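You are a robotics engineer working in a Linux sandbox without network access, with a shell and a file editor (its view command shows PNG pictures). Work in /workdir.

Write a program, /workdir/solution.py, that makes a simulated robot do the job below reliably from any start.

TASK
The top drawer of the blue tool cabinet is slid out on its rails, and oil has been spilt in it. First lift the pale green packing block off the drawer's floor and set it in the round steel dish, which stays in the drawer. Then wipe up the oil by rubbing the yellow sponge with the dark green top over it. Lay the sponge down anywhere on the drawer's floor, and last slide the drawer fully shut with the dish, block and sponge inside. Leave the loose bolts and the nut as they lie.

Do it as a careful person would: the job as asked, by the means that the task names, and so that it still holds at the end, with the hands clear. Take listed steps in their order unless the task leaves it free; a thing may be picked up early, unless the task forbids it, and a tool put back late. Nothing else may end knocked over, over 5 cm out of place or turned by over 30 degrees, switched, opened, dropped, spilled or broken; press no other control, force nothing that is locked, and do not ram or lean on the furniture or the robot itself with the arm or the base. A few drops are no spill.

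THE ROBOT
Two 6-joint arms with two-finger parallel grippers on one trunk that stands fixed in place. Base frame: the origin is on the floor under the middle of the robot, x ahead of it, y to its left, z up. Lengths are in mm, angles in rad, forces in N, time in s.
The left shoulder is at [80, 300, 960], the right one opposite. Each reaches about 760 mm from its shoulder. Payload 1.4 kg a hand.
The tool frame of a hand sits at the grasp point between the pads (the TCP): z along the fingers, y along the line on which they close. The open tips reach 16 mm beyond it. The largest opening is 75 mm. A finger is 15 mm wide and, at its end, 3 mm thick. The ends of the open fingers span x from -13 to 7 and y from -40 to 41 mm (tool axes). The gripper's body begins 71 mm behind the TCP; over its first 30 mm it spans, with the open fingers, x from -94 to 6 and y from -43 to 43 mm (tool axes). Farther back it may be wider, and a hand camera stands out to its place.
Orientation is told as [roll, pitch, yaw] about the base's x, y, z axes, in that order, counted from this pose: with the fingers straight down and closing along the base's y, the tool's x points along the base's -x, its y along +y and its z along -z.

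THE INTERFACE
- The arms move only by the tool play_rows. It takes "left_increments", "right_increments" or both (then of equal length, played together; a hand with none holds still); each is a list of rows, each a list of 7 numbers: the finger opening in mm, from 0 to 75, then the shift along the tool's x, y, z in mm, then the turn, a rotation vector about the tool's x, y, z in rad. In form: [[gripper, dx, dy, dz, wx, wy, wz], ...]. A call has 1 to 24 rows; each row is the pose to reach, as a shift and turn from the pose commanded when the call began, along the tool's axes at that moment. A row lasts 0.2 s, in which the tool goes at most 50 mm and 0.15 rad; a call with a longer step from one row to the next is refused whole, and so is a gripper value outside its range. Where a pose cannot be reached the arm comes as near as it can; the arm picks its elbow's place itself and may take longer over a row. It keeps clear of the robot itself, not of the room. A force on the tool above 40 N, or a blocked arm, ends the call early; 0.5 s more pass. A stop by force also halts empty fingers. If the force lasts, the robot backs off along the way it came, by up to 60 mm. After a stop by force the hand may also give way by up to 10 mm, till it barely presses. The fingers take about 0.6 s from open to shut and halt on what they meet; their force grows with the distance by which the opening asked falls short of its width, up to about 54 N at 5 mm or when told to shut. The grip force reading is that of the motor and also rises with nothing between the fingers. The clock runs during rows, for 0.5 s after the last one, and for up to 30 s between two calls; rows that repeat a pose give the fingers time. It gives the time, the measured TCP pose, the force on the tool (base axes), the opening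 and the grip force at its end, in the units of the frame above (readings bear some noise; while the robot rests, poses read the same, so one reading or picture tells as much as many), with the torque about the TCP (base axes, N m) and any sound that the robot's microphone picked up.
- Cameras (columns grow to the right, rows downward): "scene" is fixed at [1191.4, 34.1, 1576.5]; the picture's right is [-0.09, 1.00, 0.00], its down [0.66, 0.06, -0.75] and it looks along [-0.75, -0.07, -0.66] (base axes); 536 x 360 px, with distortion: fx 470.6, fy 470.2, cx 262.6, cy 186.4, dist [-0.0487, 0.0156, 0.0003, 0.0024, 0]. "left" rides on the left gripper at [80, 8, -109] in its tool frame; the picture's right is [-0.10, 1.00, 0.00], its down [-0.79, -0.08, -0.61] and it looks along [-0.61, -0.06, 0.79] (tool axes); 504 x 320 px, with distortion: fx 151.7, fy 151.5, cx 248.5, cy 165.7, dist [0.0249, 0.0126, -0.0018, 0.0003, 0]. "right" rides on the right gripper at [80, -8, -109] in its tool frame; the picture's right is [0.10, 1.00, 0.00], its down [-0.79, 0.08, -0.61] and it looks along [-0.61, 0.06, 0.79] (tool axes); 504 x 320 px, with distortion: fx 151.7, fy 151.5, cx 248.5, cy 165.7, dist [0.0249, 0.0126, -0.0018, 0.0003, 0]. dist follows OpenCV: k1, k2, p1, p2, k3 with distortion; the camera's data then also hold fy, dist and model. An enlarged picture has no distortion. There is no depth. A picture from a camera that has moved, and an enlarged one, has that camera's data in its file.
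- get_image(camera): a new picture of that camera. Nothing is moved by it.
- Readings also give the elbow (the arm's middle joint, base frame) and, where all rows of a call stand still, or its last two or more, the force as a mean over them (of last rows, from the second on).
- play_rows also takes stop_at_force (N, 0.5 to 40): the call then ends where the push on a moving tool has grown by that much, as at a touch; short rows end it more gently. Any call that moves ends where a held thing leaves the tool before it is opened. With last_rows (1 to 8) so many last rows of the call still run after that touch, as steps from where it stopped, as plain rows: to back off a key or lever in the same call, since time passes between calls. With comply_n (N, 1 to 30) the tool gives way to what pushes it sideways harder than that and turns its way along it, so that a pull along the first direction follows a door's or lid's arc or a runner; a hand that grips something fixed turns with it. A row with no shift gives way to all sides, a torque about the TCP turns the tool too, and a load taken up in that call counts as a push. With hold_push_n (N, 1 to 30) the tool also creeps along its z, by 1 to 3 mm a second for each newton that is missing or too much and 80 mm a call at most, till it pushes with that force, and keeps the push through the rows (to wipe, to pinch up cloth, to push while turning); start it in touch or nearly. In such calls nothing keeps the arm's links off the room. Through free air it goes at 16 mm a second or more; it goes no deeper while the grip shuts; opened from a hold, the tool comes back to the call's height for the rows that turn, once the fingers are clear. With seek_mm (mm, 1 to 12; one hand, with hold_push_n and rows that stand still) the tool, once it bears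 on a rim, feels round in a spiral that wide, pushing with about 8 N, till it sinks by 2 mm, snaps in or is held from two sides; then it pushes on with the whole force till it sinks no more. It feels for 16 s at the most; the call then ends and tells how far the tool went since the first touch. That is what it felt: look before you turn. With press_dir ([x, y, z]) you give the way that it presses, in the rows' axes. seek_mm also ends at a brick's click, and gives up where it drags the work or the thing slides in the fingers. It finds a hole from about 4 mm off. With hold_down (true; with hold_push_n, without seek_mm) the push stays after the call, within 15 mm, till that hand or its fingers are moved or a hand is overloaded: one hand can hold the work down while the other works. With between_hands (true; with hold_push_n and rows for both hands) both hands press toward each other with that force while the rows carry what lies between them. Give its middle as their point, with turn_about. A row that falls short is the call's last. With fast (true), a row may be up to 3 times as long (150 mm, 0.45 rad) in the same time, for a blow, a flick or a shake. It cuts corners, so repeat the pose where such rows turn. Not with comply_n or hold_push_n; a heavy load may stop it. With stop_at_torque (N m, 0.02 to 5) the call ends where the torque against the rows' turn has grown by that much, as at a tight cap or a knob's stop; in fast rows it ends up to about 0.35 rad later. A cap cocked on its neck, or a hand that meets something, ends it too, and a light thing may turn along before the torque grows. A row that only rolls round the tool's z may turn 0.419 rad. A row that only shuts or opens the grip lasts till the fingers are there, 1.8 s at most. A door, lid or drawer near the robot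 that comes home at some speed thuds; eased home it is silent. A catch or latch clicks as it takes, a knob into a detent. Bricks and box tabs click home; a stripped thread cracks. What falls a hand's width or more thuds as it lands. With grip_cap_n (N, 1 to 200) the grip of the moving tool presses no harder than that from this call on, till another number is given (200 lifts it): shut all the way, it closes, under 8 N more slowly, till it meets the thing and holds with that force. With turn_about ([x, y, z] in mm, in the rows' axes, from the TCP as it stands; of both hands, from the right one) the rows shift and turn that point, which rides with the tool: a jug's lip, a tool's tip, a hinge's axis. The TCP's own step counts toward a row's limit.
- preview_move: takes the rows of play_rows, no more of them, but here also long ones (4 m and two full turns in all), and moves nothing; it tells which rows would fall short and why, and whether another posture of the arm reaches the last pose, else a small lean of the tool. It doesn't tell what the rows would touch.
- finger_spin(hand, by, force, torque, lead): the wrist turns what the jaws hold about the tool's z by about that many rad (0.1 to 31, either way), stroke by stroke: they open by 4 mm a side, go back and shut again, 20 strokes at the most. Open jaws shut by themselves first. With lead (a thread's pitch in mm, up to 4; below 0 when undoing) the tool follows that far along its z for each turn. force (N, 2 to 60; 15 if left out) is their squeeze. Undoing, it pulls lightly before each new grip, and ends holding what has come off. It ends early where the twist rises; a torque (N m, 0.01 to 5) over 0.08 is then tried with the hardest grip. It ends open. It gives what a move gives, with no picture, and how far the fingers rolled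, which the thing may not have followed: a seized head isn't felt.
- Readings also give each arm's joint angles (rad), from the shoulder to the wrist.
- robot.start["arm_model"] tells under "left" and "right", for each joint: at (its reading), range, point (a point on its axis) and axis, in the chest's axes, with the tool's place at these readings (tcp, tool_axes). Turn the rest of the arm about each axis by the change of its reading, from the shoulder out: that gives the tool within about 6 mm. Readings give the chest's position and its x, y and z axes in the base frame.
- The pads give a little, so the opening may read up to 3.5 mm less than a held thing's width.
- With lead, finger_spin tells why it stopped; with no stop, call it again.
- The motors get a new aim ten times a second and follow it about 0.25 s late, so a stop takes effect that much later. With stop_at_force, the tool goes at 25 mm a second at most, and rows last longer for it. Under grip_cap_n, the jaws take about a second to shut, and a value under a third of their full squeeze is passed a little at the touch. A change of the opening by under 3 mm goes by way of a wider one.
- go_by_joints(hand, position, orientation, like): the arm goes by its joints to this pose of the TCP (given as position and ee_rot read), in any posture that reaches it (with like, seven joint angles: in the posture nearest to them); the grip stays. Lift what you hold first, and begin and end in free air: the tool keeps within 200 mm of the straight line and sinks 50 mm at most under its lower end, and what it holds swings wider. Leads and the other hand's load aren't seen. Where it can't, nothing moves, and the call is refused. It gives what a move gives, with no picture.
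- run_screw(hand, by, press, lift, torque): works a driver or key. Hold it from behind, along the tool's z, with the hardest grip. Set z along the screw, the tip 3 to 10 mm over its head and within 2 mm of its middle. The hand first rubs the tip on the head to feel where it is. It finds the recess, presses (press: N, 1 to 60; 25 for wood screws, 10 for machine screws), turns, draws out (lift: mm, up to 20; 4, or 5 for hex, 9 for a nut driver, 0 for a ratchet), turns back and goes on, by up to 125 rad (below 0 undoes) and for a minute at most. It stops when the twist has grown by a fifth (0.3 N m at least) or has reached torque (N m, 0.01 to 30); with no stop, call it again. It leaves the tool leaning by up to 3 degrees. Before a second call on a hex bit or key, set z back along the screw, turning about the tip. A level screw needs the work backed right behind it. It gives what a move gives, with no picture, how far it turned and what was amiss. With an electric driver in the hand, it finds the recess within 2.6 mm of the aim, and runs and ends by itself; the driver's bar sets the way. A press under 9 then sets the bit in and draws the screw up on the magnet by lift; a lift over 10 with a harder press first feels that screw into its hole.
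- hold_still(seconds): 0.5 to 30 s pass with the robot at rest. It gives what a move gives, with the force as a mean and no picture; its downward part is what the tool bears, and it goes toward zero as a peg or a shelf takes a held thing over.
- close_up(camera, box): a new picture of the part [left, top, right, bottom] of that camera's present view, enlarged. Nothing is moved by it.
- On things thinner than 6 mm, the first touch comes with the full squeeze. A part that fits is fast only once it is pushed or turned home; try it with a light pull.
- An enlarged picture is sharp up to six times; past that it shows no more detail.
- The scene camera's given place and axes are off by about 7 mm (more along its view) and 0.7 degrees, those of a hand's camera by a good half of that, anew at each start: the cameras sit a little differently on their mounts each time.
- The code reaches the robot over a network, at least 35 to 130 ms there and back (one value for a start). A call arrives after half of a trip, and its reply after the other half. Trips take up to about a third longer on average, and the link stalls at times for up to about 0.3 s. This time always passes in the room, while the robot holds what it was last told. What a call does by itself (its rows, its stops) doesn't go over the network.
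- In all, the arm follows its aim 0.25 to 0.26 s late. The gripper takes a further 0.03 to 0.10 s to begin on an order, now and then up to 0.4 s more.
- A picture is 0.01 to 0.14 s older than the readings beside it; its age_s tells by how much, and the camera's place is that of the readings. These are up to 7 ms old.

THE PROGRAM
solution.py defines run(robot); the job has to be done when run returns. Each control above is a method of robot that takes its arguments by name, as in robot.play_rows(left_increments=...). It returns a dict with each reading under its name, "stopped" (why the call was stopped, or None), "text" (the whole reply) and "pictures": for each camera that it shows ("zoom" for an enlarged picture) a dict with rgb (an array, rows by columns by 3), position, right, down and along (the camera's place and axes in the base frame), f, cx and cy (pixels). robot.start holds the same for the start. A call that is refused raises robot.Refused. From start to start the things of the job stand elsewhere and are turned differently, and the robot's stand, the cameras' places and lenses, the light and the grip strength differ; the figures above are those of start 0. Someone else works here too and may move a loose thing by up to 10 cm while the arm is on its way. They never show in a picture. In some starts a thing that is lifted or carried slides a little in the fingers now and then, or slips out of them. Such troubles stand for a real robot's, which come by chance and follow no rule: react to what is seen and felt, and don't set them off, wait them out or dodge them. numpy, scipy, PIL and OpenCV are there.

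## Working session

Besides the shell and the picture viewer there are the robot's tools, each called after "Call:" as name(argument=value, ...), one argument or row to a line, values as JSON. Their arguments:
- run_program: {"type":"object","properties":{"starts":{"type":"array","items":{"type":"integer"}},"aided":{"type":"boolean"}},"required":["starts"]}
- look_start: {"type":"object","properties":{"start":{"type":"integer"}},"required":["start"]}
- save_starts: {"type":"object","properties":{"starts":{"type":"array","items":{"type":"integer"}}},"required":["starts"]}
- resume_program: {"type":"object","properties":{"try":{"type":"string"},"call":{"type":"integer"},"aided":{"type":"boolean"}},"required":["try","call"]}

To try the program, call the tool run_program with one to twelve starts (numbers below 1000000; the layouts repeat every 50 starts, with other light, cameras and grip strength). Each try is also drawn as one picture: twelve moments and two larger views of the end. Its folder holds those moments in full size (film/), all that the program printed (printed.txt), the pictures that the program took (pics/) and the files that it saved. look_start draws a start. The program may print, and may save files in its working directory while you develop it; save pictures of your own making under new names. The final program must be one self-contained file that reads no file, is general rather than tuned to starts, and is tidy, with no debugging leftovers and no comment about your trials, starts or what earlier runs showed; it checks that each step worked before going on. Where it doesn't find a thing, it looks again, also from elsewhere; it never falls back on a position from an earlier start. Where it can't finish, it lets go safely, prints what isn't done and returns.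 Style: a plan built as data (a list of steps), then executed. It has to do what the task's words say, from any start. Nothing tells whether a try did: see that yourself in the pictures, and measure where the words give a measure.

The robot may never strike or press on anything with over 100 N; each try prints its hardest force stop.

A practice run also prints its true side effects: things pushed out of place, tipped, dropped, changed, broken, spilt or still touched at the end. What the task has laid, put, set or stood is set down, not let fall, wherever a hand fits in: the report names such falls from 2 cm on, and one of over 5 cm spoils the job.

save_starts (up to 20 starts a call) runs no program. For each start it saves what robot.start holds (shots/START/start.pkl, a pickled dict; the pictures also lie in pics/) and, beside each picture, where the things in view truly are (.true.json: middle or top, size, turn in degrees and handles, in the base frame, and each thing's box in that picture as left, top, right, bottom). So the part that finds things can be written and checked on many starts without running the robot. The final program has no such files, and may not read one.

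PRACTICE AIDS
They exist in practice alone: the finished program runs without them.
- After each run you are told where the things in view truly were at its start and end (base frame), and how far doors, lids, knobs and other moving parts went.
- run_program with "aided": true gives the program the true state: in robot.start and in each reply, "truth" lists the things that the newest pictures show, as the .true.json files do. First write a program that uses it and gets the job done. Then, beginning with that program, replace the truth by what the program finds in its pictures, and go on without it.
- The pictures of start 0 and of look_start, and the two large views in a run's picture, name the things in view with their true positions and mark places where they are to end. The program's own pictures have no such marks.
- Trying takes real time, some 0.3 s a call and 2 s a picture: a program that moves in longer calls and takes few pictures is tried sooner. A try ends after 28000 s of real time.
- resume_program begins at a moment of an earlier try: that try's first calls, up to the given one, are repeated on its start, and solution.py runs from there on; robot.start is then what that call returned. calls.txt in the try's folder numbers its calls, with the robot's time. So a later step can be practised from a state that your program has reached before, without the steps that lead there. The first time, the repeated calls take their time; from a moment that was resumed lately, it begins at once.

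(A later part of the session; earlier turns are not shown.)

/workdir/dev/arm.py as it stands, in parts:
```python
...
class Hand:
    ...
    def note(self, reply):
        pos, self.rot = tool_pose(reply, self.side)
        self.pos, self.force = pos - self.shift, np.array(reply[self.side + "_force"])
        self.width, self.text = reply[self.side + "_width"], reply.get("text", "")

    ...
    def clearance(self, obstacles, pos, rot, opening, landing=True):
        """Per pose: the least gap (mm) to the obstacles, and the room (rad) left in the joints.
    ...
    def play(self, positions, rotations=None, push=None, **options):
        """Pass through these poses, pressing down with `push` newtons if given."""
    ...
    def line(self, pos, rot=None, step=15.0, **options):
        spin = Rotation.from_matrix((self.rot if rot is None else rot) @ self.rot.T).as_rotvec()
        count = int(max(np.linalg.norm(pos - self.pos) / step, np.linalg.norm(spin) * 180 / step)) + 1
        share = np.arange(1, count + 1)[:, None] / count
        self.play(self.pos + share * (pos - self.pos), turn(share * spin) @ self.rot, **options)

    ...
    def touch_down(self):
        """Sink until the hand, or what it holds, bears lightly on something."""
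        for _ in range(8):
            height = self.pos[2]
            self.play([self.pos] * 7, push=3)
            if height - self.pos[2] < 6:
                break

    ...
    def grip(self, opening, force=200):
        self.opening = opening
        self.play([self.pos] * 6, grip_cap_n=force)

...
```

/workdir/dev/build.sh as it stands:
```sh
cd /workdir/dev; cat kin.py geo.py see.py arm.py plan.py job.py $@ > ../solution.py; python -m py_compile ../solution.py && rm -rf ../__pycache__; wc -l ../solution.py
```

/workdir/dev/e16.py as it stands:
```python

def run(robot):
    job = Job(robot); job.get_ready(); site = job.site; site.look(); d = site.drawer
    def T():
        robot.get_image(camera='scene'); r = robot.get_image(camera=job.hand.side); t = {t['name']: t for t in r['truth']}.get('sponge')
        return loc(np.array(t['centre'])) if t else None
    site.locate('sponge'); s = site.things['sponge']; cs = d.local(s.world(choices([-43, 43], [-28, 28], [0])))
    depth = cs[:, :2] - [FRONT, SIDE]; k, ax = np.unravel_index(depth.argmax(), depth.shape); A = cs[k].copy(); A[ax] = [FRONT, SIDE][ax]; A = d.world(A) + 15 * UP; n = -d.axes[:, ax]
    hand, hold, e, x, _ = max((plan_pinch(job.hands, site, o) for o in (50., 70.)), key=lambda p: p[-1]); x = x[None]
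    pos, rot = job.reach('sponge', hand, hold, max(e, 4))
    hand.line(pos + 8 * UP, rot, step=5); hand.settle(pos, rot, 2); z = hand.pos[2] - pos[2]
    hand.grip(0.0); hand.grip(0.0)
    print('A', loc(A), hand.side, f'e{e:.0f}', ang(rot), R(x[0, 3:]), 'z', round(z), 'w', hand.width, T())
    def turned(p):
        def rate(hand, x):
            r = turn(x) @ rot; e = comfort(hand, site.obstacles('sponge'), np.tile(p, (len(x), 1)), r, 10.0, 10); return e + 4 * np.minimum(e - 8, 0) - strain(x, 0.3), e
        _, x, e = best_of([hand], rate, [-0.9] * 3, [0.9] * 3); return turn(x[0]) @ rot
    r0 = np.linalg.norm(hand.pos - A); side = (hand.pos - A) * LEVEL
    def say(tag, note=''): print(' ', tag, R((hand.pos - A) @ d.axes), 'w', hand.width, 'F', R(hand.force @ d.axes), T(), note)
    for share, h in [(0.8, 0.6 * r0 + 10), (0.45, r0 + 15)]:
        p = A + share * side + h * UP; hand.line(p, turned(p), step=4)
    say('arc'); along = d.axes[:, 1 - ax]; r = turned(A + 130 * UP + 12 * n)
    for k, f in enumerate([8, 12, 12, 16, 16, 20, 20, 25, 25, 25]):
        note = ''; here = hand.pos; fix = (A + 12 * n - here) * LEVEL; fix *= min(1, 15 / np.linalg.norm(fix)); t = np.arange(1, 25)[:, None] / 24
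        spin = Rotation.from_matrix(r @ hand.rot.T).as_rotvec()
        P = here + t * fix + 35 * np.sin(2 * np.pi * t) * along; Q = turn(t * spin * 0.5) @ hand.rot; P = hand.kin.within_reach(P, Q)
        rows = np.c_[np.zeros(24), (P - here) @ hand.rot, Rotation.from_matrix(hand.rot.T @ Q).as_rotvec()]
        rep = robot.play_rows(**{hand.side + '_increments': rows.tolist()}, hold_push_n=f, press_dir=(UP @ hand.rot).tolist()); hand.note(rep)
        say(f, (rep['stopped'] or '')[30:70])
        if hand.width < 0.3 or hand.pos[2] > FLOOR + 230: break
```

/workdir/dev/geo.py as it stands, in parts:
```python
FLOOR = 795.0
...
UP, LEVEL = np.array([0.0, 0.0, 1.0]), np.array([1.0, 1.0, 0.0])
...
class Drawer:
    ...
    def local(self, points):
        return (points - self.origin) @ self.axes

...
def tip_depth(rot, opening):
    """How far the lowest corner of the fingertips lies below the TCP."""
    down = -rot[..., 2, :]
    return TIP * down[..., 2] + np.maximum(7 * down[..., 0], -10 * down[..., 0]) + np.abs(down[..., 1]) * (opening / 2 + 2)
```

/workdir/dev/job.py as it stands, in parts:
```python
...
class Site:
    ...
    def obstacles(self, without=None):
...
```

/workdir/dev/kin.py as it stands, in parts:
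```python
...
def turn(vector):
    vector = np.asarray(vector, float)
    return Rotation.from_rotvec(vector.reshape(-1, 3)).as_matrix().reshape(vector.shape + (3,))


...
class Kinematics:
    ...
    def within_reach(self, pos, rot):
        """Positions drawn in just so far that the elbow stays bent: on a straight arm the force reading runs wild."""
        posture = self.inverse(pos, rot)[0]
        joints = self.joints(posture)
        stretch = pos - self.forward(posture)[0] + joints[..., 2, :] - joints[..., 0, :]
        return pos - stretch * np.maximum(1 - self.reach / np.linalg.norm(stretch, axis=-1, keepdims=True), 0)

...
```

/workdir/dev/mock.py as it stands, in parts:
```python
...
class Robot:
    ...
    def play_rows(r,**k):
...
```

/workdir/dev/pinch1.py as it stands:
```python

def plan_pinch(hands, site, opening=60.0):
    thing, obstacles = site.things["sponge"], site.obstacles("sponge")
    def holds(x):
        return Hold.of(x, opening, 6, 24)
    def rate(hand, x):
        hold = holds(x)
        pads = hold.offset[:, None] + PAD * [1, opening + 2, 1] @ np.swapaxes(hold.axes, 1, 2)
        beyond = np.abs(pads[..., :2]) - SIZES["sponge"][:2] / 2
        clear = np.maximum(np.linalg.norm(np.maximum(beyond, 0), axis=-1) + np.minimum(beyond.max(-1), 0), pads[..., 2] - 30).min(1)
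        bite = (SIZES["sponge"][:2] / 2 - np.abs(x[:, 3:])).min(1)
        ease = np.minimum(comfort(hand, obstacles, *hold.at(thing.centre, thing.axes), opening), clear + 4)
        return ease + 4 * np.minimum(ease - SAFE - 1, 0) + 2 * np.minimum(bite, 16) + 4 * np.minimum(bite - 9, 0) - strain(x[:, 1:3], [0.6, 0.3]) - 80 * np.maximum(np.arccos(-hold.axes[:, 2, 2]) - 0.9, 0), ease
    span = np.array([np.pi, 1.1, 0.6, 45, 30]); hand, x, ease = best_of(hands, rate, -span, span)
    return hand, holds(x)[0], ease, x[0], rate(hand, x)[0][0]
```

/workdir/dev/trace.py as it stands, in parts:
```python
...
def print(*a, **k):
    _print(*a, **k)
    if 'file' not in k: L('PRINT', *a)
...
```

Call:
run_program(
  starts=[43,18,1],
  aided=true,
)

```text
start 43: the program ran to its end; ended at 78 s after 52 calls; force stops 0; side effects: sponge is still touched; sponge was laid on the spill, not wiped over it; picture: runs/036_start43/film.png
truly, at the start (base frame, mm): packing block middle [413.0, 10.0, 803.0], turned 64.0 degrees; steel parts dish middle [358.0, 161.0, 816.0], turned -112.0 degrees; sponge middle [664.0, -206.0, 811.0]; top tool cabinet drawer inside top [577.0, 68.0, 795.0], turned -45.0 degrees; top tool cabinet drawer middle [506.0, -3.0, 838.0], slid to 375.0 (shut 0.0, open 375.0); bolt middle [568.0, 185.0, 803.0], turned -41.0 degrees; index card middle [658.0, 375.0, 961.0], turned -45.0 degrees; nut middle [656.0, 78.0, 799.0], turned -25.0 degrees; plastic cup middle [806.0, 240.0, 1010.0], turned -45.0 degrees; second tool cabinet drawer middle [771.0, 262.0, 687.0], slid to 0.0 (shut 0.0, open 375.0)
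truly, at the end (base frame, mm): packing block middle [413.0, 10.0, 803.0], turned 64.0 degrees; steel parts dish middle [358.0, 161.0, 816.0], turned -112.0 degrees; sponge middle [674.0, -229.0, 872.0]; top tool cabinet drawer inside top [577.0, 68.0, 795.0], turned -45.0 degrees; top tool cabinet drawer middle [506.0, -3.0, 838.0], slid to 374.9 (shut 0.0, open 375.0); bolt middle [773.0, -41.0, 803.0], turned -16.0 degrees; nut middle [656.0, 78.0, 799.0], turned -25.0 degrees; index card middle [658.0, 375.0, 961.0], turned -45.0 degrees; bolt middle [568.0, 185.0, 803.0], turned -41.0 degrees
truly, parts that move: top tool cabinet drawer slides from 0 (shut) to 375 (open) mm: 375 at the start, 374.9 to 375 on the way, 374.9 at the end; second tool cabinet drawer slides from 0 (shut) to 375 (open) mm: 0 at the start, 0 to 0 on the way, 0 at the end
A [155, 300, 15] right e5 tilt 34 roll -23 [29, 14] z 1 w 0.0 [121, 267, 16]
  arc [-15, -40, 83] w 0.0 F [-1, -2, -2] [130, 283, 54] 
  8 [1, -29, 116] w 0.0 F [-17, 6, -6] [140, 286, 77]

start 18: the program ran to its end; ended at 87 s after 65 calls; force stops 1, the hardest at 40 N; side effects: sponge is still touched; sponge was laid on the spill, not wiped over it; picture: runs/036_start18/film.png
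truly, at the start (base frame, mm): packing block middle [414.0, 16.0, 803.0], turned -136.0 degrees; steel parts dish middle [366.0, 158.0, 816.0], turned -144.0 degrees; sponge middle [668.0, -203.0, 812.0]; top tool cabinet drawer inside top [577.0, 68.0, 795.0], turned -45.0 degrees; top tool cabinet drawer middle [506.0, -3.0, 838.0], slid to 375.0 (shut 0.0, open 375.0); bolt middle [568.0, 185.0, 803.0], turned -41.0 degrees; nut middle [656.0, 78.0, 799.0], turned -25.0 degrees; index card middle [658.0, 375.0, 961.0], turned -45.0 degrees; second tool cabinet drawer middle [771.0, 262.0, 687.0], slid to 0.0 (shut 0.0, open 375.0); plastic cup middle [806.0, 240.0, 1010.0], turned -45.0 degrees
truly, at the end (base frame, mm): packing block middle [414.0, 16.0, 803.0], turned -136.0 degrees; steel parts dish middle [366.0, 158.0, 816.0], turned -144.0 degrees; sponge middle [655.0, -235.0, 998.0]; top tool cabinet drawer inside top [577.0, 68.0, 795.0], turned -45.0 degrees; top tool cabinet drawer middle [506.0, -3.0, 838.0], slid to 375.0 (shut 0.0, open 375.0); bolt middle [773.0, -41.0, 803.0], turned -16.0 degrees; index card middle [658.0, 375.0, 961.0], turned -45.0 degrees; nut middle [656.0, 78.0, 799.0], turned -25.0 degrees; bolt middle [568.0, 185.0, 803.0], turned -41.0 degrees
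truly, parts that move: top tool cabinet drawer slides from 0 (shut) to 375 (open) mm: 375 at the start, 374.8 to 375 on the way, 375 at the end; second tool cabinet drawer slides from 0 (shut) to 375 (open) mm: 0 at the start, 0 to 0 on the way, 0 at the end
A [126, 300, 15] right e8 tilt 40 roll -23 [29, 5] z 3 w 7.6 [118, 249, 18]
  arc [0, -45, 74] w 5.7 F [4, -5, -2] [111, 264, 43] 
  8 [14, -30, 112] w 2.3 F [-11, 3, -5] [120, 268, 61] 
  12 [-2, -33, 142] w 2.3 F [10, -3, -4] [125, 260, 56] : the arm was blocked; the commanded pos
  12 [13, -30, 152] w 2.3 F [5, 0, -14] [131, 264, 70] 
  16 [19, -33, 133] w 2.3 F [-18, 10, -9] [130, 264, 68] 
  16 [39, -47, 95] w 2.3 F [2, -1, -5] [137, 257, 57]  the force on the tool passed its limit 
  20 [28, -42, 162] w 2.3 F [5, 1, -5] [146, 259, 103] 
  20 [33, -45, 148] w 2.3 F [-7, 5, -5] [144, 259, 101] 
  25 [39, -44, 269] w 2.3 F [0, 1, 0] [150, 262, 204]

start 1: the program ran to its end; ended at 98 s after 55 calls; force stops 0; side effects: sponge was dropped, not set down; sponge was laid on the spill, not wiped over it; sponge was let fall 5 cm into its place; picture: runs/036_start1/film.png
truly, at the start (base frame, mm): packing block middle [444.0, 24.0, 803.0], turned 109.0 degrees; steel parts dish middle [377.0, 185.0, 816.0], turned -98.0 degrees; sponge middle [606.0, -186.0, 811.0]; top tool cabinet drawer inside top [577.0, 68.0, 795.0], turned -45.0 degrees; top tool cabinet drawer middle [506.0, -3.0, 838.0], slid to 375.0 (shut 0.0, open 375.0); bolt middle [568.0, 185.0, 803.0], turned -41.0 degrees; nut middle [656.0, 78.0, 799.0], turned -25.0 degrees; index card middle [658.0, 375.0, 961.0], turned -45.0 degrees; second tool cabinet drawer middle [771.0, 262.0, 687.0], slid to 0.0 (shut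 0.0, open 375.0); plastic cup middle [806.0, 240.0, 1010.0], turned -45.0 degrees
truly, at the end (base frame, mm): packing block middle [444.0, 24.0, 803.0], turned 109.0 degrees; steel parts dish middle [377.0, 185.0, 816.0], turned -98.0 degrees; sponge middle [606.0, -186.0, 811.0]; top tool cabinet drawer inside top [577.0, 68.0, 795.0], turned -45.0 degrees; top tool cabinet drawer middle [506.0, -3.0, 838.0], slid to 375.0 (shut 0.0, open 375.0); bolt middle [773.0, -41.0, 803.0], turned -16.0 degrees; index card middle [658.0, 375.0, 961.0], turned -45.0 degrees; nut middle [656.0, 78.0, 799.0], turned -25.0 degrees; bolt middle [568.0, 185.0, 803.0], turned -41.0 degrees
truly, parts that move: top tool cabinet drawer slides from 0 (shut) to 375 (open) mm: 375 at the start, 374.8 to 375 on the way, 375 at the end; second tool cabinet drawer slides from 0 (shut) to 375 (open) mm: 0 at the start, 0 to 0 on the way, 0 at the end
A [201, 198, 15] right e3 tilt 38 roll -23 [33, 16] z 2 w 3.2 [161, 206, 15]
  arc [-24, -19, 63] w 3.0 F [-6, 0, -3] [169, 218, 38] 
  8 [-12, -21, 96] w 2.9 F [-15, 1, -8] [174, 213, 54] 
  12 [-8, -22, 120] w 2.9 F [-3, -2, -18] [176, 212, 62] 
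  12 [-3, -19, 136] w 3.4 F [-5, -2, -21] [179, 214, 66] 
  16 [-1, 4, 249] w 0.9 F [-1, 1, 2] [162, 204, 16] : the held thing left the tool; the comm
```

```bash
cd /workdir/dev; python - <<'E'
s=open('e16.py').read()
i=s.index("    say('arc')")
s=s[:i]+'''    say('arc'); along = d.axes[:, 1 - ax]; r = turned(A + 130 * UP + 25 * n); out = []
    for k in range(30):
        f = 8 if k < 8 else 11; here = hand.pos; sw = (-1) ** k * (45 if k < 4 else 65); t = np.arange(1, 21)[:, None] / 20
        goal = A + 25 * n + sw * along
        if ax == 0: goal -= along * max(0, d.local(goal)[1] - 265)
        fix = (goal - here) * LEVEL; spin = Rotation.from_matrix(r @ hand.rot.T).as_rotvec()
        P = here + t * fix; Q = turn(t * spin * 0.5) @ hand.rot; P = hand.kin.within_reach(P, Q)
        rows = np.c_[np.zeros(20), (P - here) @ hand.rot, Rotation.from_matrix(hand.rot.T @ Q).as_rotvec()]
        rep = robot.play_rows(**{hand.side + '_increments': rows.tolist()}, hold_push_n=f, press_dir=(UP @ hand.rot).tolist()); hand.note(rep)
        out.append(f"{(hand.pos - A) @ along:.0f}/{(hand.pos - A)[2]:.0f}/{hand.force[2]:.0f}" + ((rep['stopped'] or '')[37:47]))
        if k % 6 == 5: print(*out, T()); out = []
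        if hand.pos[2] > FLOOR + 230 or 'left the' in (rep['stopped'] or ''): break
    print(*out, T())
'''
open('e16.py','w').write(s)
E
sh build.sh trace.py pinch1.py e16.py
```

```text
1557 ../solution.py
```

Call:
run_program(
  starts=[43,9,1],
  aided=true,
)

```text
start 43: the program ran to its end; ended at 69 s after 40 calls; force stops 0; side effects: sponge was laid on the spill, not wiped over it; picture: runs/037_start43/film.png
truly, at the start (base frame, mm): packing block middle [413.0, 10.0, 803.0], turned 64.0 degrees; steel parts dish middle [358.0, 161.0, 816.0], turned -112.0 degrees; sponge middle [664.0, -206.0, 811.0]; top tool cabinet drawer inside top [577.0, 68.0, 795.0], turned -45.0 degrees; top tool cabinet drawer middle [506.0, -3.0, 838.0], slid to 375.0 (shut 0.0, open 375.0); bolt middle [568.0, 185.0, 803.0], turned -41.0 degrees; index card middle [658.0, 375.0, 961.0], turned -45.0 degrees; nut middle [656.0, 78.0, 799.0], turned -25.0 degrees; plastic cup middle [806.0, 240.0, 1010.0], turned -45.0 degrees; second tool cabinet drawer middle [771.0, 262.0, 687.0], slid to 0.0 (shut 0.0, open 375.0)
truly, at the end (base frame, mm): packing block middle [413.0, 10.0, 803.0], turned 64.0 degrees; steel parts dish middle [358.0, 161.0, 816.0], turned -112.0 degrees; sponge middle [665.0, -206.0, 811.0]; top tool cabinet drawer inside top [577.0, 68.0, 795.0], turned -45.0 degrees; top tool cabinet drawer middle [506.0, -3.0, 838.0], slid to 374.9 (shut 0.0, open 375.0); bolt middle [773.0, -41.0, 803.0], turned -16.0 degrees; nut middle [656.0, 78.0, 799.0], turned -25.0 degrees; index card middle [658.0, 375.0, 961.0], turned -45.0 degrees; bolt middle [568.0, 185.0, 803.0], turned -41.0 degrees
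truly, parts that move: top tool cabinet drawer slides from 0 (shut) to 375 (open) mm: 375 at the start, 374.9 to 375 on the way, 374.9 at the end; second tool cabinet drawer slides from 0 (shut) to 375 (open) mm: 0 at the start, 0 to 0 on the way, 0 at the end
A [155, 300, 15] right e5 tilt 34 roll -22 [26, 14] z 0 w 0.0 [121, 269, 16]
  arc [-12, -34, 96] w 0.0 F [6, -3, -1] [131, 263, 16] 
42/168/-0 -13/220/-1 [131, 263, 16]

start 9: the program crashed; ended at 35 s after 18 calls; force stops 0; side effects: sponge was laid on the spill, not wiped over it; picture: runs/037_start9/film.png
truly, at the start (base frame, mm): packing block middle [440.0, 1.0, 803.0], turned 167.0 degrees; steel parts dish middle [338.0, 133.0, 816.0], turned 165.0 degrees; sponge middle [601.0, -192.0, 811.0]; top tool cabinet drawer inside top [577.0, 68.0, 795.0], turned -45.0 degrees; top tool cabinet drawer middle [506.0, -3.0, 838.0], slid to 375.0 (shut 0.0, open 375.0); bolt middle [568.0, 185.0, 803.0], turned -41.0 degrees; nut middle [656.0, 78.0, 799.0], turned -25.0 degrees; index card middle [658.0, 375.0, 961.0], turned -45.0 degrees; second tool cabinet drawer middle [771.0, 262.0, 687.0], slid to 0.0 (shut 0.0, open 375.0); plastic cup middle [806.0, 240.0, 1010.0], turned -45.0 degrees
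truly, at the end (base frame, mm): packing block middle [440.0, 1.0, 803.0], turned 167.0 degrees; steel parts dish middle [338.0, 133.0, 816.0], turned 165.0 degrees; sponge middle [601.0, -192.0, 811.0]; top tool cabinet drawer inside top [577.0, 68.0, 795.0], turned -45.0 degrees; top tool cabinet drawer middle [506.0, -3.0, 838.0], slid to 375.0 (shut 0.0, open 375.0); bolt middle [772.0, -41.0, 803.0], turned -16.0 degrees; nut middle [656.0, 78.0, 799.0], turned -25.0 degrees; index card middle [658.0, 375.0, 961.0], turned -45.0 degrees; bolt middle [568.0, 185.0, 803.0], turned -41.0 degrees
truly, parts that move: top tool cabinet drawer slides from 0 (shut) to 375 (open) mm: 375 at the start, 375 to 375 on the way, 375 at the end; second tool cabinet drawer slides from 0 (shut) to 375 (open) mm: 0 at the start, 0 to 0 on the way, 0 at the end
Traceback (most recent call last):
  File "solution.py", line 1533, in run
    pos, rot = job.reach('sponge', hand, hold, max(e, 4))
               ~~~~~~~~~^^^^^^^^^^^^^^^^^^^^^^^^^^^^^^^^^
  File "solution.py", line 1211, in reach
    if self.resight(name, 32) is None:
       ~~~~~~~~~~~~^^^^^^^^^^
  File "solution.py", line 1196, in resight
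    raise Setback(f"the {name} no longer lies as it did")
<run_path>.Setback: the sponge no longer lies as it did

start 1: the program ran to its end; ended at 88 s after 50 calls; force stops 0; side effects: sponge was laid on the spill, not wiped over it; sponge was let fall 4 cm into its place; picture: runs/037_start1/film.png
truly, at the start (base frame, mm): packing block middle [444.0, 24.0, 803.0], turned 109.0 degrees; steel parts dish middle [377.0, 185.0, 816.0], turned -98.0 degrees; sponge middle [606.0, -186.0, 811.0]; top tool cabinet drawer inside top [577.0, 68.0, 795.0], turned -45.0 degrees; top tool cabinet drawer middle [506.0, -3.0, 838.0], slid to 375.0 (shut 0.0, open 375.0); bolt middle [568.0, 185.0, 803.0], turned -41.0 degrees; nut middle [656.0, 78.0, 799.0], turned -25.0 degrees; index card middle [658.0, 375.0, 961.0], turned -45.0 degrees; second tool cabinet drawer middle [771.0, 262.0, 687.0], slid to 0.0 (shut 0.0, open 375.0); plastic cup middle [806.0, 240.0, 1010.0], turned -45.0 degrees
truly, at the end (base frame, mm): packing block middle [444.0, 24.0, 803.0], turned 109.0 degrees; steel parts dish middle [377.0, 185.0, 816.0], turned -98.0 degrees; sponge middle [607.0, -186.0, 811.0]; top tool cabinet drawer inside top [577.0, 68.0, 795.0], turned -45.0 degrees; top tool cabinet drawer middle [506.0, -3.0, 838.0], slid to 374.9 (shut 0.0, open 375.0); bolt middle [773.0, -41.0, 803.0], turned -16.0 degrees; nut middle [656.0, 78.0, 799.0], turned -25.0 degrees; index card middle [658.0, 375.0, 961.0], turned -45.0 degrees; bolt middle [568.0, 185.0, 803.0], turned -41.0 degrees
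truly, parts that move: top tool cabinet drawer slides from 0 (shut) to 375 (open) mm: 375 at the start, 374.9 to 375 on the way, 374.9 at the end; second tool cabinet drawer slides from 0 (shut) to 375 (open) mm: 0 at the start, 0 to 0 on the way, 0 at the end
A [201, 198, 15] right e4 tilt 40 roll -23 [34, 18] z 1 w 3.0 [162, 205, 15]
  arc [-24, -20, 64] w 2.9 F [-9, 0, -1] [169, 218, 37] 
30/97/-6 -27/111/-8 -7/169/-1ld thing l [162, 205, 16]
```

```bash
cd /workdir/dev; python - <<'E'
s=open('e16.py').read()
s=s.replace("    hand.grip(0.0); hand.grip(0.0)\n","""    for o in np.linspace(hold.opening, 0, 6)[1:]:
        hand.opening = o; hand.line(np.r_[pos[:2], FLOOR + tip_depth(rot, max(o, 8)) - 1], rot, step=2, grip_cap_n=200)
    hand.grip(0.0); z = hand.pos[2] - FLOOR - tip_depth(rot, hand.width)
""").replace("f = 8 if k < 8 else 11","f = 8 if k < 4 else 12 if k < 12 else 16 if k < 18 else 20").replace("(45 if k < 4 else 65)","40").replace("range(30)","range(24)")
open('e16.py','w').write(s)
s=open('pinch1.py').read()
s=s.replace("2 * np.minimum(bite, 16) + 4 * np.minimum(bite - 9, 0)","2 * np.minimum(bite, 24) + 4 * np.minimum(bite - 12, 0)")
open('pinch1.py','w').write(s)
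E
sh build.sh trace.py pinch1.py e16.py
```

```text
1559 ../solution.py
```

Call:
run_program(
  starts=[43,41,1],
  aided=true,
)

```text
start 43: the program crashed; ended at 56 s after 36 calls; force stops 0; side effects: sponge is still touched; sponge was laid on the spill, not wiped over it; picture: runs/038_start43/film.png
truly, at the start (base frame, mm): packing block middle [413.0, 10.0, 803.0], turned 64.0 degrees; steel parts dish middle [358.0, 161.0, 816.0], turned -112.0 degrees; sponge middle [664.0, -206.0, 811.0]; top tool cabinet drawer inside top [577.0, 68.0, 795.0], turned -45.0 degrees; top tool cabinet drawer middle [506.0, -3.0, 838.0], slid to 375.0 (shut 0.0, open 375.0); bolt middle [568.0, 185.0, 803.0], turned -41.0 degrees; index card middle [658.0, 375.0, 961.0], turned -45.0 degrees; nut middle [656.0, 78.0, 799.0], turned -25.0 degrees; plastic cup middle [806.0, 240.0, 1010.0], turned -45.0 degrees; second tool cabinet drawer middle [771.0, 262.0, 687.0], slid to 0.0 (shut 0.0, open 375.0)
truly, at the end (base frame, mm): packing block middle [413.0, 10.0, 803.0], turned 64.0 degrees; steel parts dish middle [358.0, 161.0, 816.0], turned -112.0 degrees; sponge middle [671.0, -205.0, 811.0]; top tool cabinet drawer inside top [577.0, 68.0, 795.0], turned -45.0 degrees; top tool cabinet drawer middle [506.0, -3.0, 838.0], slid to 375.0 (shut 0.0, open 375.0); bolt middle [772.0, -41.0, 803.0], turned -16.0 degrees; nut middle [656.0, 78.0, 799.0], turned -25.0 degrees; bolt middle [568.0, 185.0, 803.0], turned -41.0 degrees; index card middle [658.0, 375.0, 961.0], turned -45.0 degrees
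truly, parts that move: top tool cabinet drawer slides from 0 (shut) to 375 (open) mm: 375 at the start, 375 to 375 on the way, 375 at the end; second tool cabinet drawer slides from 0 (shut) to 375 (open) mm: 0 at the start, 0 to 0 on the way, 0 at the end
Traceback (most recent call last):
  File "solution.py", line 1536, in run
    hand.opening = o; hand.line(np.r_[pos[:2], FLOOR + tip_depth(rot, max(o, 8)) - 1], rot, step=2, grip_cap_n=200)
                      ~~~~~~~~~^^^^^^^^^^^^^^^^^^^^^^^^^^^^^^^^^^^^^^^^^^^^^^^^^^^^^^^^^^^^^^^^^^^^^^^^^^^^^^^^^^^^
  File "solution.py", line 633, in line
    self.play(self.pos + share * (pos - self.pos), turn(share * spin) @ self.rot, **options)
    ~~~~~~~~~^^^^^^^^^^^^^^^^^^^^^^^^^^^^^^^^^^^^^^^^^^^^^^^^^^^^^^^^^^^^^^^^^^^^^^^^^^^^^^^
  File "solution.py", line 1478, in _p
    if err: raise err
            ^^^^^^^^^
  File "solution.py", line 1473, in _p
    try: _play(s, P, Rr, push, **k)
         ~~~~~^^^^^^^^^^^^^^^^^^^^^
  File "solution.py", line 626, in play
    raise Setback(f"the {self.side} arm stopped: {reply['stopped']}")
<run_path>.Setback: the right arm stopped: stopped in row 4 (right hand): the held thing left the tool; the commanded pose is now the measured one

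start 41: the program crashed; ended at 53 s after 36 calls; force stops 0; side effects: sponge is still touched; sponge was laid on the spill, not wiped over it; picture: runs/038_start41/film.png
truly, at the start (base frame, mm): packing block middle [425.0, -62.0, 803.0], turned -154.0 degrees; steel parts dish middle [361.0, 93.0, 816.0], turned -18.0 degrees; sponge middle [612.0, -284.0, 811.0]; top tool cabinet drawer inside top [577.0, -3.0, 795.0], turned -45.0 degrees; top tool cabinet drawer middle [506.0, -74.0, 838.0], slid to 375.0 (shut 0.0, open 375.0); bolt middle [568.0, 115.0, 803.0], turned -41.0 degrees; index card middle [658.0, 304.0, 961.0], turned -45.0 degrees; rubber stamp middle [707.0, 467.0, 997.0], turned -45.0 degrees
truly, at the end (base frame, mm): packing block middle [425.0, -62.0, 803.0], turned -154.0 degrees; steel parts dish middle [361.0, 93.0, 816.0], turned -18.0 degrees; sponge middle [612.0, -286.0, 811.0]; top tool cabinet drawer inside top [577.0, -3.0, 795.0], turned -45.0 degrees; top tool cabinet drawer middle [506.0, -74.0, 838.0], slid to 375.0 (shut 0.0, open 375.0); bolt middle [773.0, -112.0, 803.0], turned -16.0 degrees; nut middle [656.0, 7.0, 799.0], turned -25.0 degrees; bolt middle [568.0, 115.0, 803.0], turned -41.0 degrees; index card middle [658.0, 304.0, 961.0], turned -45.0 degrees
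truly, parts that move: top tool cabinet drawer slides from 0 (shut) to 375 (open) mm: 375 at the start, 375 to 375 on the way, 375 at the end
Traceback (most recent call last):
  File "solution.py", line 1536, in run
    hand.opening = o; hand.line(np.r_[pos[:2], FLOOR + tip_depth(rot, max(o, 8)) - 1], rot, step=2, grip_cap_n=200)
                      ~~~~~~~~~^^^^^^^^^^^^^^^^^^^^^^^^^^^^^^^^^^^^^^^^^^^^^^^^^^^^^^^^^^^^^^^^^^^^^^^^^^^^^^^^^^^^
  File "solution.py", line 633, in line
    self.play(self.pos + share * (pos - self.pos), turn(share * spin) @ self.rot, **options)
    ~~~~~~~~~^^^^^^^^^^^^^^^^^^^^^^^^^^^^^^^^^^^^^^^^^^^^^^^^^^^^^^^^^^^^^^^^^^^^^^^^^^^^^^^
  File "solution.py", line 1478, in _p
    if err: raise err
            ^^^^^^^^^
  File "solution.py", line 1473, in _p
    try: _play(s, P, Rr, push, **k)
         ~~~~~^^^^^^^^^^^^^^^^^^^^^
  File "solution.py", line 626, in play
    raise Setback(f"the {self.side} arm stopped: {reply['stopped']}")
<run_path>.Setback: the right arm stopped: stopped in row 3 (right hand): the held thing left the tool; the commanded pose is now the measured one

start 1: the program crashed; ended at 62 s after 40 calls; force stops 0; side effects: sponge is still touched; sponge was laid on the spill, not wiped over it; picture: runs/038_start1/film.png
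truly, at the start (base frame, mm): packing block middle [444.0, 24.0, 803.0], turned 109.0 degrees; steel parts dish middle [377.0, 185.0, 816.0], turned -98.0 degrees; sponge middle [606.0, -186.0, 811.0]; top tool cabinet drawer inside top [577.0, 68.0, 795.0], turned -45.0 degrees; top tool cabinet drawer middle [506.0, -3.0, 838.0], slid to 375.0 (shut 0.0, open 375.0); bolt middle [568.0, 185.0, 803.0], turned -41.0 degrees; nut middle [656.0, 78.0, 799.0], turned -25.0 degrees; index card middle [658.0, 375.0, 961.0], turned -45.0 degrees; second tool cabinet drawer middle [771.0, 262.0, 687.0], slid to 0.0 (shut 0.0, open 375.0); plastic cup middle [806.0, 240.0, 1010.0], turned -45.0 degrees
truly, at the end (base frame, mm): packing block middle [444.0, 24.0, 803.0], turned 109.0 degrees; steel parts dish middle [377.0, 185.0, 816.0], turned -98.0 degrees; sponge middle [608.0, -188.0, 811.0]; top tool cabinet drawer inside top [577.0, 68.0, 795.0], turned -45.0 degrees; top tool cabinet drawer middle [506.0, -3.0, 838.0], slid to 375.0 (shut 0.0, open 375.0); bolt middle [773.0, -41.0, 803.0], turned -16.0 degrees; nut middle [656.0, 78.0, 799.0], turned -25.0 degrees; bolt middle [568.0, 185.0, 803.0], turned -41.0 degrees; index card middle [658.0, 375.0, 961.0], turned -45.0 degrees
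truly, parts that move: top tool cabinet drawer slides from 0 (shut) to 375 (open) mm: 375 at the start, 375 to 375 on the way, 375 at the end; second tool cabinet drawer slides from 0 (shut) to 375 (open) mm: 0 at the start, 0 to 0 on the way, 0 at the end
Traceback (most recent call last):
  File "solution.py", line 1536, in run
    hand.opening = o; hand.line(np.r_[pos[:2], FLOOR + tip_depth(rot, max(o, 8)) - 1], rot, step=2, grip_cap_n=200)
                      ~~~~~~~~~^^^^^^^^^^^^^^^^^^^^^^^^^^^^^^^^^^^^^^^^^^^^^^^^^^^^^^^^^^^^^^^^^^^^^^^^^^^^^^^^^^^^
  File "solution.py", line 633, in line
    self.play(self.pos + share * (pos - self.pos), turn(share * spin) @ self.rot, **options)
    ~~~~~~~~~^^^^^^^^^^^^^^^^^^^^^^^^^^^^^^^^^^^^^^^^^^^^^^^^^^^^^^^^^^^^^^^^^^^^^^^^^^^^^^^
  File "solution.py", line 1478, in _p
    if err: raise err
            ^^^^^^^^^
  File "solution.py", line 1473, in _p
    try: _play(s, P, Rr, push, **k)
         ~~~~~^^^^^^^^^^^^^^^^^^^^^
  File "solution.py", line 626, in play
    raise Setback(f"the {self.side} arm stopped: {reply['stopped']}")
<run_path>.Setback: the right arm stopped: stopped in row 6 (right hand): the held thing left the tool; the commanded pose is now the measured one
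```

```bash
cd /workdir/dev; grep -h "play r" ../runs/038_start1/log.txt | tail -5 | cut -c1-110; python - <<'E'
s=open('e16.py').read()
i=s.index("    for o in np.linspace(hold.opening"); j=s.index("    hand.grip(0.0); z =")
s=s[:i]+'''    os_ = np.r_[np.linspace(hold.opening, 0, 14), [0] * 4]; dz = tip_depth(rot, 0 * os_ + np.maximum(os_ - 10, 0)) - 4 + FLOOR - hand.pos[2]
    rows = np.c_[os_, np.outer(dz, UP @ hand.rot), np.zeros((len(os_), 3))]
    rep = robot.play_rows(**{hand.side + '_increments': rows.tolist()}, grip_cap_n=200); hand.note(rep); hand.opening = 0.0
    if rep['stopped']: print(rep['stopped'][:70])
'''+s[j:]
s=s.replace("def run(robot):","def run(robot):\n    try: run_(robot)\n    except Setback as e: print(e)\ndef run_(robot):")
open('e16.py','w').write(s)
E
sh build.sh trace.py pinch1.py e16.py
```

```text
[56]    play r 6   [128, 184, 52] err [-4, 1, 12] w 69.9 F [-3, -1, 2] 
[57]    play r 5   [131, 184, 36] err [-1, 1, 4] w 69.9 F [4, 2, 2] 
[58]    play r 1   [132, 184, 33] err [0, 1, 1] w 69.9 F [-3, -1, 2] 
[60]    play r 6  {'grip_cap_n': 200} [134, 185, 32] err [2, 2, 9] w 56.3 F [-7, -4, 3] 
[62]    play r 6  {'grip_cap_n': 200} [136, 188, 34] err [4, 5, 14] w 44.9 F [0, 0, 2] the right arm stopped: 
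1564 ../solution.py
```

Call:
run_program(
  starts=[43,1],
  aided=true,
)

```text
start 43: the program ran to its end; ended at 80 s after 45 calls; force stops 0; side effects: sponge is still touched; sponge was laid on the spill, not wiped over it; picture: runs/039_start43/film.png
truly, at the start (base frame, mm): packing block middle [413.0, 10.0, 803.0], turned 64.0 degrees; steel parts dish middle [358.0, 161.0, 816.0], turned -112.0 degrees; sponge middle [664.0, -206.0, 811.0]; top tool cabinet drawer inside top [577.0, 68.0, 795.0], turned -45.0 degrees; top tool cabinet drawer middle [506.0, -3.0, 838.0], slid to 375.0 (shut 0.0, open 375.0); bolt middle [568.0, 185.0, 803.0], turned -41.0 degrees; index card middle [658.0, 375.0, 961.0], turned -45.0 degrees; nut middle [656.0, 78.0, 799.0], turned -25.0 degrees; plastic cup middle [806.0, 240.0, 1010.0], turned -45.0 degrees; second tool cabinet drawer middle [771.0, 262.0, 687.0], slid to 0.0 (shut 0.0, open 375.0)
truly, at the end (base frame, mm): packing block middle [413.0, 10.0, 803.0], turned 64.0 degrees; steel parts dish middle [358.0, 161.0, 816.0], turned -112.0 degrees; sponge middle [667.0, -258.0, 1047.0]; top tool cabinet drawer inside top [577.0, 68.0, 795.0], turned -45.0 degrees; top tool cabinet drawer middle [506.0, -3.0, 838.0], slid to 375.0 (shut 0.0, open 375.0); bolt middle [773.0, -41.0, 803.0], turned -16.0 degrees; index card middle [658.0, 375.0, 961.0], turned -45.0 degrees; bolt middle [568.0, 185.0, 803.0], turned -41.0 degrees; nut middle [656.0, 78.0, 799.0], turned -25.0 degrees
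truly, parts that move: top tool cabinet drawer slides from 0 (shut) to 375 (open) mm: 375 at the start, 374.9 to 375 on the way, 375 at the end; second tool cabinet drawer slides from 0 (shut) to 375 (open) mm: 0 at the start, 0 to 0 on the way, 0 at the end
stopped in row 11 (right hand): the held thing left the tool; the comm
A [155, 300, 15] right e5 tilt 36 roll -23 [24, 14] z 20 w 0.4 [122, 267, 16]
  arc [-14, -35, 83] w 0.4 F [-9, 1, -2] [130, 280, 50] 
35/115/-6 -5/148/-6 -8/150/-6 -9/154/-9 39/274/1 [165, 300, 252]

start 1: the program ran to its end; ended at 77 s after 43 calls; force stops 0; side effects: cabinet drawer4 is still touched; sponge is still touched; sponge was laid on the spill, not wiped over it; picture: runs/039_start1/film.png
truly, at the start (base frame, mm): packing block middle [444.0, 24.0, 803.0], turned 109.0 degrees; steel parts dish middle [377.0, 185.0, 816.0], turned -98.0 degrees; sponge middle [606.0, -186.0, 811.0]; top tool cabinet drawer inside top [577.0, 68.0, 795.0], turned -45.0 degrees; top tool cabinet drawer middle [506.0, -3.0, 838.0], slid to 375.0 (shut 0.0, open 375.0); bolt middle [568.0, 185.0, 803.0], turned -41.0 degrees; nut middle [656.0, 78.0, 799.0], turned -25.0 degrees; index card middle [658.0, 375.0, 961.0], turned -45.0 degrees; second tool cabinet drawer middle [771.0, 262.0, 687.0], slid to 0.0 (shut 0.0, open 375.0); plastic cup middle [806.0, 240.0, 1010.0], turned -45.0 degrees
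truly, at the end (base frame, mm): packing block middle [448.0, 28.0, 803.0], turned 109.0 degrees; steel parts dish middle [381.0, 189.0, 816.0], turned -98.0 degrees; sponge middle [612.0, -181.0, 816.0]; top tool cabinet drawer inside top [581.0, 72.0, 795.0], turned -45.0 degrees; top tool cabinet drawer middle [510.0, 1.0, 838.0], slid to 368.8 (shut 0.0, open 375.0); bolt middle [777.0, -37.0, 803.0], turned -16.0 degrees; nut middle [660.0, 82.0, 799.0], turned -25.0 degrees; bolt middle [572.0, 190.0, 803.0], turned -41.0 degrees; index card middle [658.0, 375.0, 961.0], turned -45.0 degrees
truly, parts that move: top tool cabinet drawer slides from 0 (shut) to 375 (open) mm: 375 at the start, 368.8 to 375 on the way, 368.8 at the end; second tool cabinet drawer slides from 0 (shut) to 375 (open) mm: 0 at the start, 0 to 0 on the way, 0 at the end
stopped in row 9 (right hand): the held thing left the tool; the comma
A [201, 198, 15] right e2 tilt 54 roll -18 [27, -12] z 20 w 7.9 [165, 206, 18]
the right arm stopped: stopped in row 24 (right hand): the arm was blocked (hand on something outside); the commanded pose is now the measured one
```

```bash
cd /workdir/dev; python - <<'E'
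s=open('e16.py').read()
i=s.index("    os_ = "); j=s.index("    hand.grip(0.0); z =")
s=s[:i]+"    hand.touch_down(); hand.play([hand.pos] * 8, push=8); hand.grip(0.0)\n"+s[j:]
s=s.replace("[(0.8, 0.6 * r0 + 10), (0.45, r0 + 15)]","[(1, 50), (1, 85), (0.9, 110)]").replace("goal = A + 25 * n + sw * along","""goal = A + sw * along; ds = np.arange(15, 90, 5.); gap = hand.clearance(site.obstacles('sponge'), goal * LEVEL + here[2] * UP + np.outer(ds, n), np.tile(hand.rot, (len(ds), 1, 1)), 8.)[0]
        goal = goal + n * ds[np.argmax(np.minimum(gap, 8))]""").replace("f = 8 if k < 4 else 12 if k < 12 else 16 if k < 18 else 20","f = 8 if k < 2 else 12 if k < 8 else 16 if k < 14 else 20 if k < 20 else 25")
open('e16.py','w').write(s)
E
sh build.sh trace.py pinch1.py e16.py
```

```text
1562 ../solution.py
```

Call:
run_program(
  starts=[1,41,37],
  aided=true,
)

```text
start 1: the program ran to its end; ended at 117 s after 75 calls; force stops 4, the hardest at 40 N; side effects: cabinet drawer4 is still touched; sponge is still touched; sponge was laid on the spill, not wiped over it; picture: runs/040_start1/film.png
truly, at the start (base frame, mm): packing block middle [444.0, 24.0, 803.0], turned 109.0 degrees; steel parts dish middle [377.0, 185.0, 816.0], turned -98.0 degrees; sponge middle [606.0, -186.0, 811.0]; top tool cabinet drawer inside top [577.0, 68.0, 795.0], turned -45.0 degrees; top tool cabinet drawer middle [506.0, -3.0, 838.0], slid to 375.0 (shut 0.0, open 375.0); bolt middle [568.0, 185.0, 803.0], turned -41.0 degrees; nut middle [656.0, 78.0, 799.0], turned -25.0 degrees; index card middle [658.0, 375.0, 961.0], turned -45.0 degrees; second tool cabinet drawer middle [771.0, 262.0, 687.0], slid to 0.0 (shut 0.0, open 375.0); plastic cup middle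 [806.0, 240.0, 1010.0], turned -45.0 degrees
truly, at the end (base frame, mm): steel parts dish middle [377.0, 185.0, 816.0], turned -98.0 degrees; sponge middle [594.0, -189.0, 844.0]; top tool cabinet drawer inside top [577.0, 68.0, 795.0], turned -45.0 degrees; top tool cabinet drawer middle [506.0, -3.0, 838.0], slid to 375.0 (shut 0.0, open 375.0); bolt middle [773.0, -41.0, 803.0], turned -16.0 degrees; nut middle [656.0, 78.0, 799.0], turned -25.0 degrees; bolt middle [568.0, 185.0, 803.0], turned -41.0 degrees; index card middle [658.0, 375.0, 961.0], turned -45.0 degrees
truly, parts that move: top tool cabinet drawer slides from 0 (shut) to 375 (open) mm: 375 at the start, 373.3 to 375 on the way, 375 at the end; second tool cabinet drawer slides from 0 (shut) to 375 (open) mm: 0 at the start, 0 to 0 on the way, 0 at the end
A [201, 198, 15] right e2 tilt 54 roll -18 [26, -10] z 12 w 8.5 [164, 207, 16]
  arc [-48, -14, 76] w 7.8 F [2, 0, -10] [174, 203, 51] 
7/82/-11 -1/90/-17 -0/84/-26 -4/59/1rce on the 2/80/-12 -2/79/-16 [165, 208, 50]
-4/72/-15 -13/86/-25 -9/66/-0rce on the -8/83/-11 -10/71/-9 -16/76/-16 [169, 202, 53]
-15/87/-15 -19/89/-21 -16/64/0rce on the -17/72/-12 -18/71/-11 -18/91/-18 [172, 198, 54]
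-23/76/-14 -21/91/-21 -22/89/-19 -21/64/-8rce on the -15/78/-12 -19/66/-12 [173, 198, 49]
[173, 198, 49]

start 41: the program ran to its end; ended at 133 s after 76 calls; force stops 5, the hardest at 40 N; side effects: cabinet drawer4 is still touched; sponge is still touched; sponge was laid on the spill, not wiped over it; picture: runs/040_start41/film.png
truly, at the start (base frame, mm): packing block middle [425.0, -62.0, 803.0], turned -154.0 degrees; steel parts dish middle [361.0, 93.0, 816.0], turned -18.0 degrees; sponge middle [612.0, -284.0, 811.0]; top tool cabinet drawer inside top [577.0, -3.0, 795.0], turned -45.0 degrees; top tool cabinet drawer middle [506.0, -74.0, 838.0], slid to 375.0 (shut 0.0, open 375.0); bolt middle [568.0, 115.0, 803.0], turned -41.0 degrees; index card middle [658.0, 304.0, 961.0], turned -45.0 degrees; rubber stamp middle [707.0, 467.0, 997.0], turned -45.0 degrees
truly, at the end (base frame, mm): packing block middle [425.0, -62.0, 803.0], turned -154.0 degrees; steel parts dish middle [361.0, 93.0, 816.0], turned -18.0 degrees; sponge middle [615.0, -288.0, 826.0]; top tool cabinet drawer inside top [577.0, -3.0, 795.0], turned -45.0 degrees; top tool cabinet drawer middle [506.0, -74.0, 838.0], slid to 374.8 (shut 0.0, open 375.0); bolt middle [773.0, -112.0, 803.0], turned -16.0 degrees; nut middle [656.0, 7.0, 799.0], turned -25.0 degrees; bolt middle [568.0, 115.0, 803.0], turned -41.0 degrees; index card middle [658.0, 304.0, 961.0], turned -45.0 degrees
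truly, parts that move: top tool cabinet drawer slides from 0 (shut) to 375 (open) mm: 375 at the start, 374.5 to 375 on the way, 374.8 at the end
A [201, 263, 15] right e4 tilt 56 roll -27 [29, -14] z 9 w 6.5 [170, 220, 16]
  arc [-28, -65, 61] w 5.8 F [-1, 2, -16] [176, 218, 37] 
-47/54/-16 -39/55/-17 -40/40/-3orce on th -46/45/-10 -41/45/-14 -42/46/-17 [163, 225, 25]
-37/50/-14 -37/51/-14 -40/45/-5orce on th -43/48/-11 -40/52/-16 -43/62/-17 [163, 227, 32]
-43/55/-20 -43/57/-15 -44/49/-5rce on the -47/48/-10 -43/54/-16 -47/61/-25 [164, 225, 31]
-47/48/-4rce on the -48/51/-11 -46/60/-19 -45/68/-23 -48/50/-7rce on the -48/58/-13 [169, 224, 31]
[169, 224, 31]

start 37: the program ran to its end; ended at 101 s after 59 calls; force stops 2, the hardest at 40 N; side effects: sponge is still touched; sponge was laid on the spill, not wiped over it; picture: runs/040_start37/film.png
truly, at the start (base frame, mm): packing block middle [429.0, 18.0, 803.0], turned -45.0 degrees; steel parts dish middle [355.0, 143.0, 816.0], turned -147.0 degrees; sponge middle [663.0, -206.0, 811.0]; top tool cabinet drawer inside top [577.0, 68.0, 795.0], turned -45.0 degrees; top tool cabinet drawer middle [506.0, -3.0, 838.0], slid to 375.0 (shut 0.0, open 375.0); bolt middle [568.0, 185.0, 803.0], turned -41.0 degrees; index card middle [658.0, 375.0, 961.0], turned -45.0 degrees; nut middle [656.0, 78.0, 799.0], turned -25.0 degrees; second tool cabinet drawer middle [771.0, 262.0, 687.0], slid to 0.0 (shut 0.0, open 375.0); plastic cup middle [806.0, 240.0, 1010.0], turned -45.0 degrees
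truly, at the end (base frame, mm): packing block middle [429.0, 18.0, 803.0], turned -45.0 degrees; steel parts dish middle [355.0, 143.0, 816.0], turned -147.0 degrees; sponge middle [687.0, -233.0, 1043.0]; top tool cabinet drawer inside top [577.0, 68.0, 795.0], turned -45.0 degrees; top tool cabinet drawer middle [506.0, -3.0, 838.0], slid to 375.0 (shut 0.0, open 375.0); bolt middle [773.0, -41.0, 803.0], turned -16.0 degrees; index card middle [658.0, 375.0, 961.0], turned -45.0 degrees; bolt middle [568.0, 185.0, 803.0], turned -41.0 degrees; nut middle [656.0, 78.0, 799.0], turned -25.0 degrees
truly, parts that move: top tool cabinet drawer slides from 0 (shut) to 375 (open) mm: 375 at the start, 374.8 to 375 on the way, 375 at the end; second tool cabinet drawer slides from 0 (shut) to 375 (open) mm: 0 at the start, 0 to 0 on the way, 0 at the end
A [137, 300, 15] right e2 tilt 44 roll -29 [21, 3] z 8 w 0.0 [128, 245, 15]
  arc [13, -55, 85] w 0.0 F [-9, 6, -9] [137, 247, 53] 
34/102/-10 -7/117/-8 41/131/-18 26/105/-7orce on th 43/122/-12 41/105/-21 [149, 259, 86]
27/84/-5rce on the 31/92/-9 42/164/-6 24/237/-2 [139, 277, 248]
```

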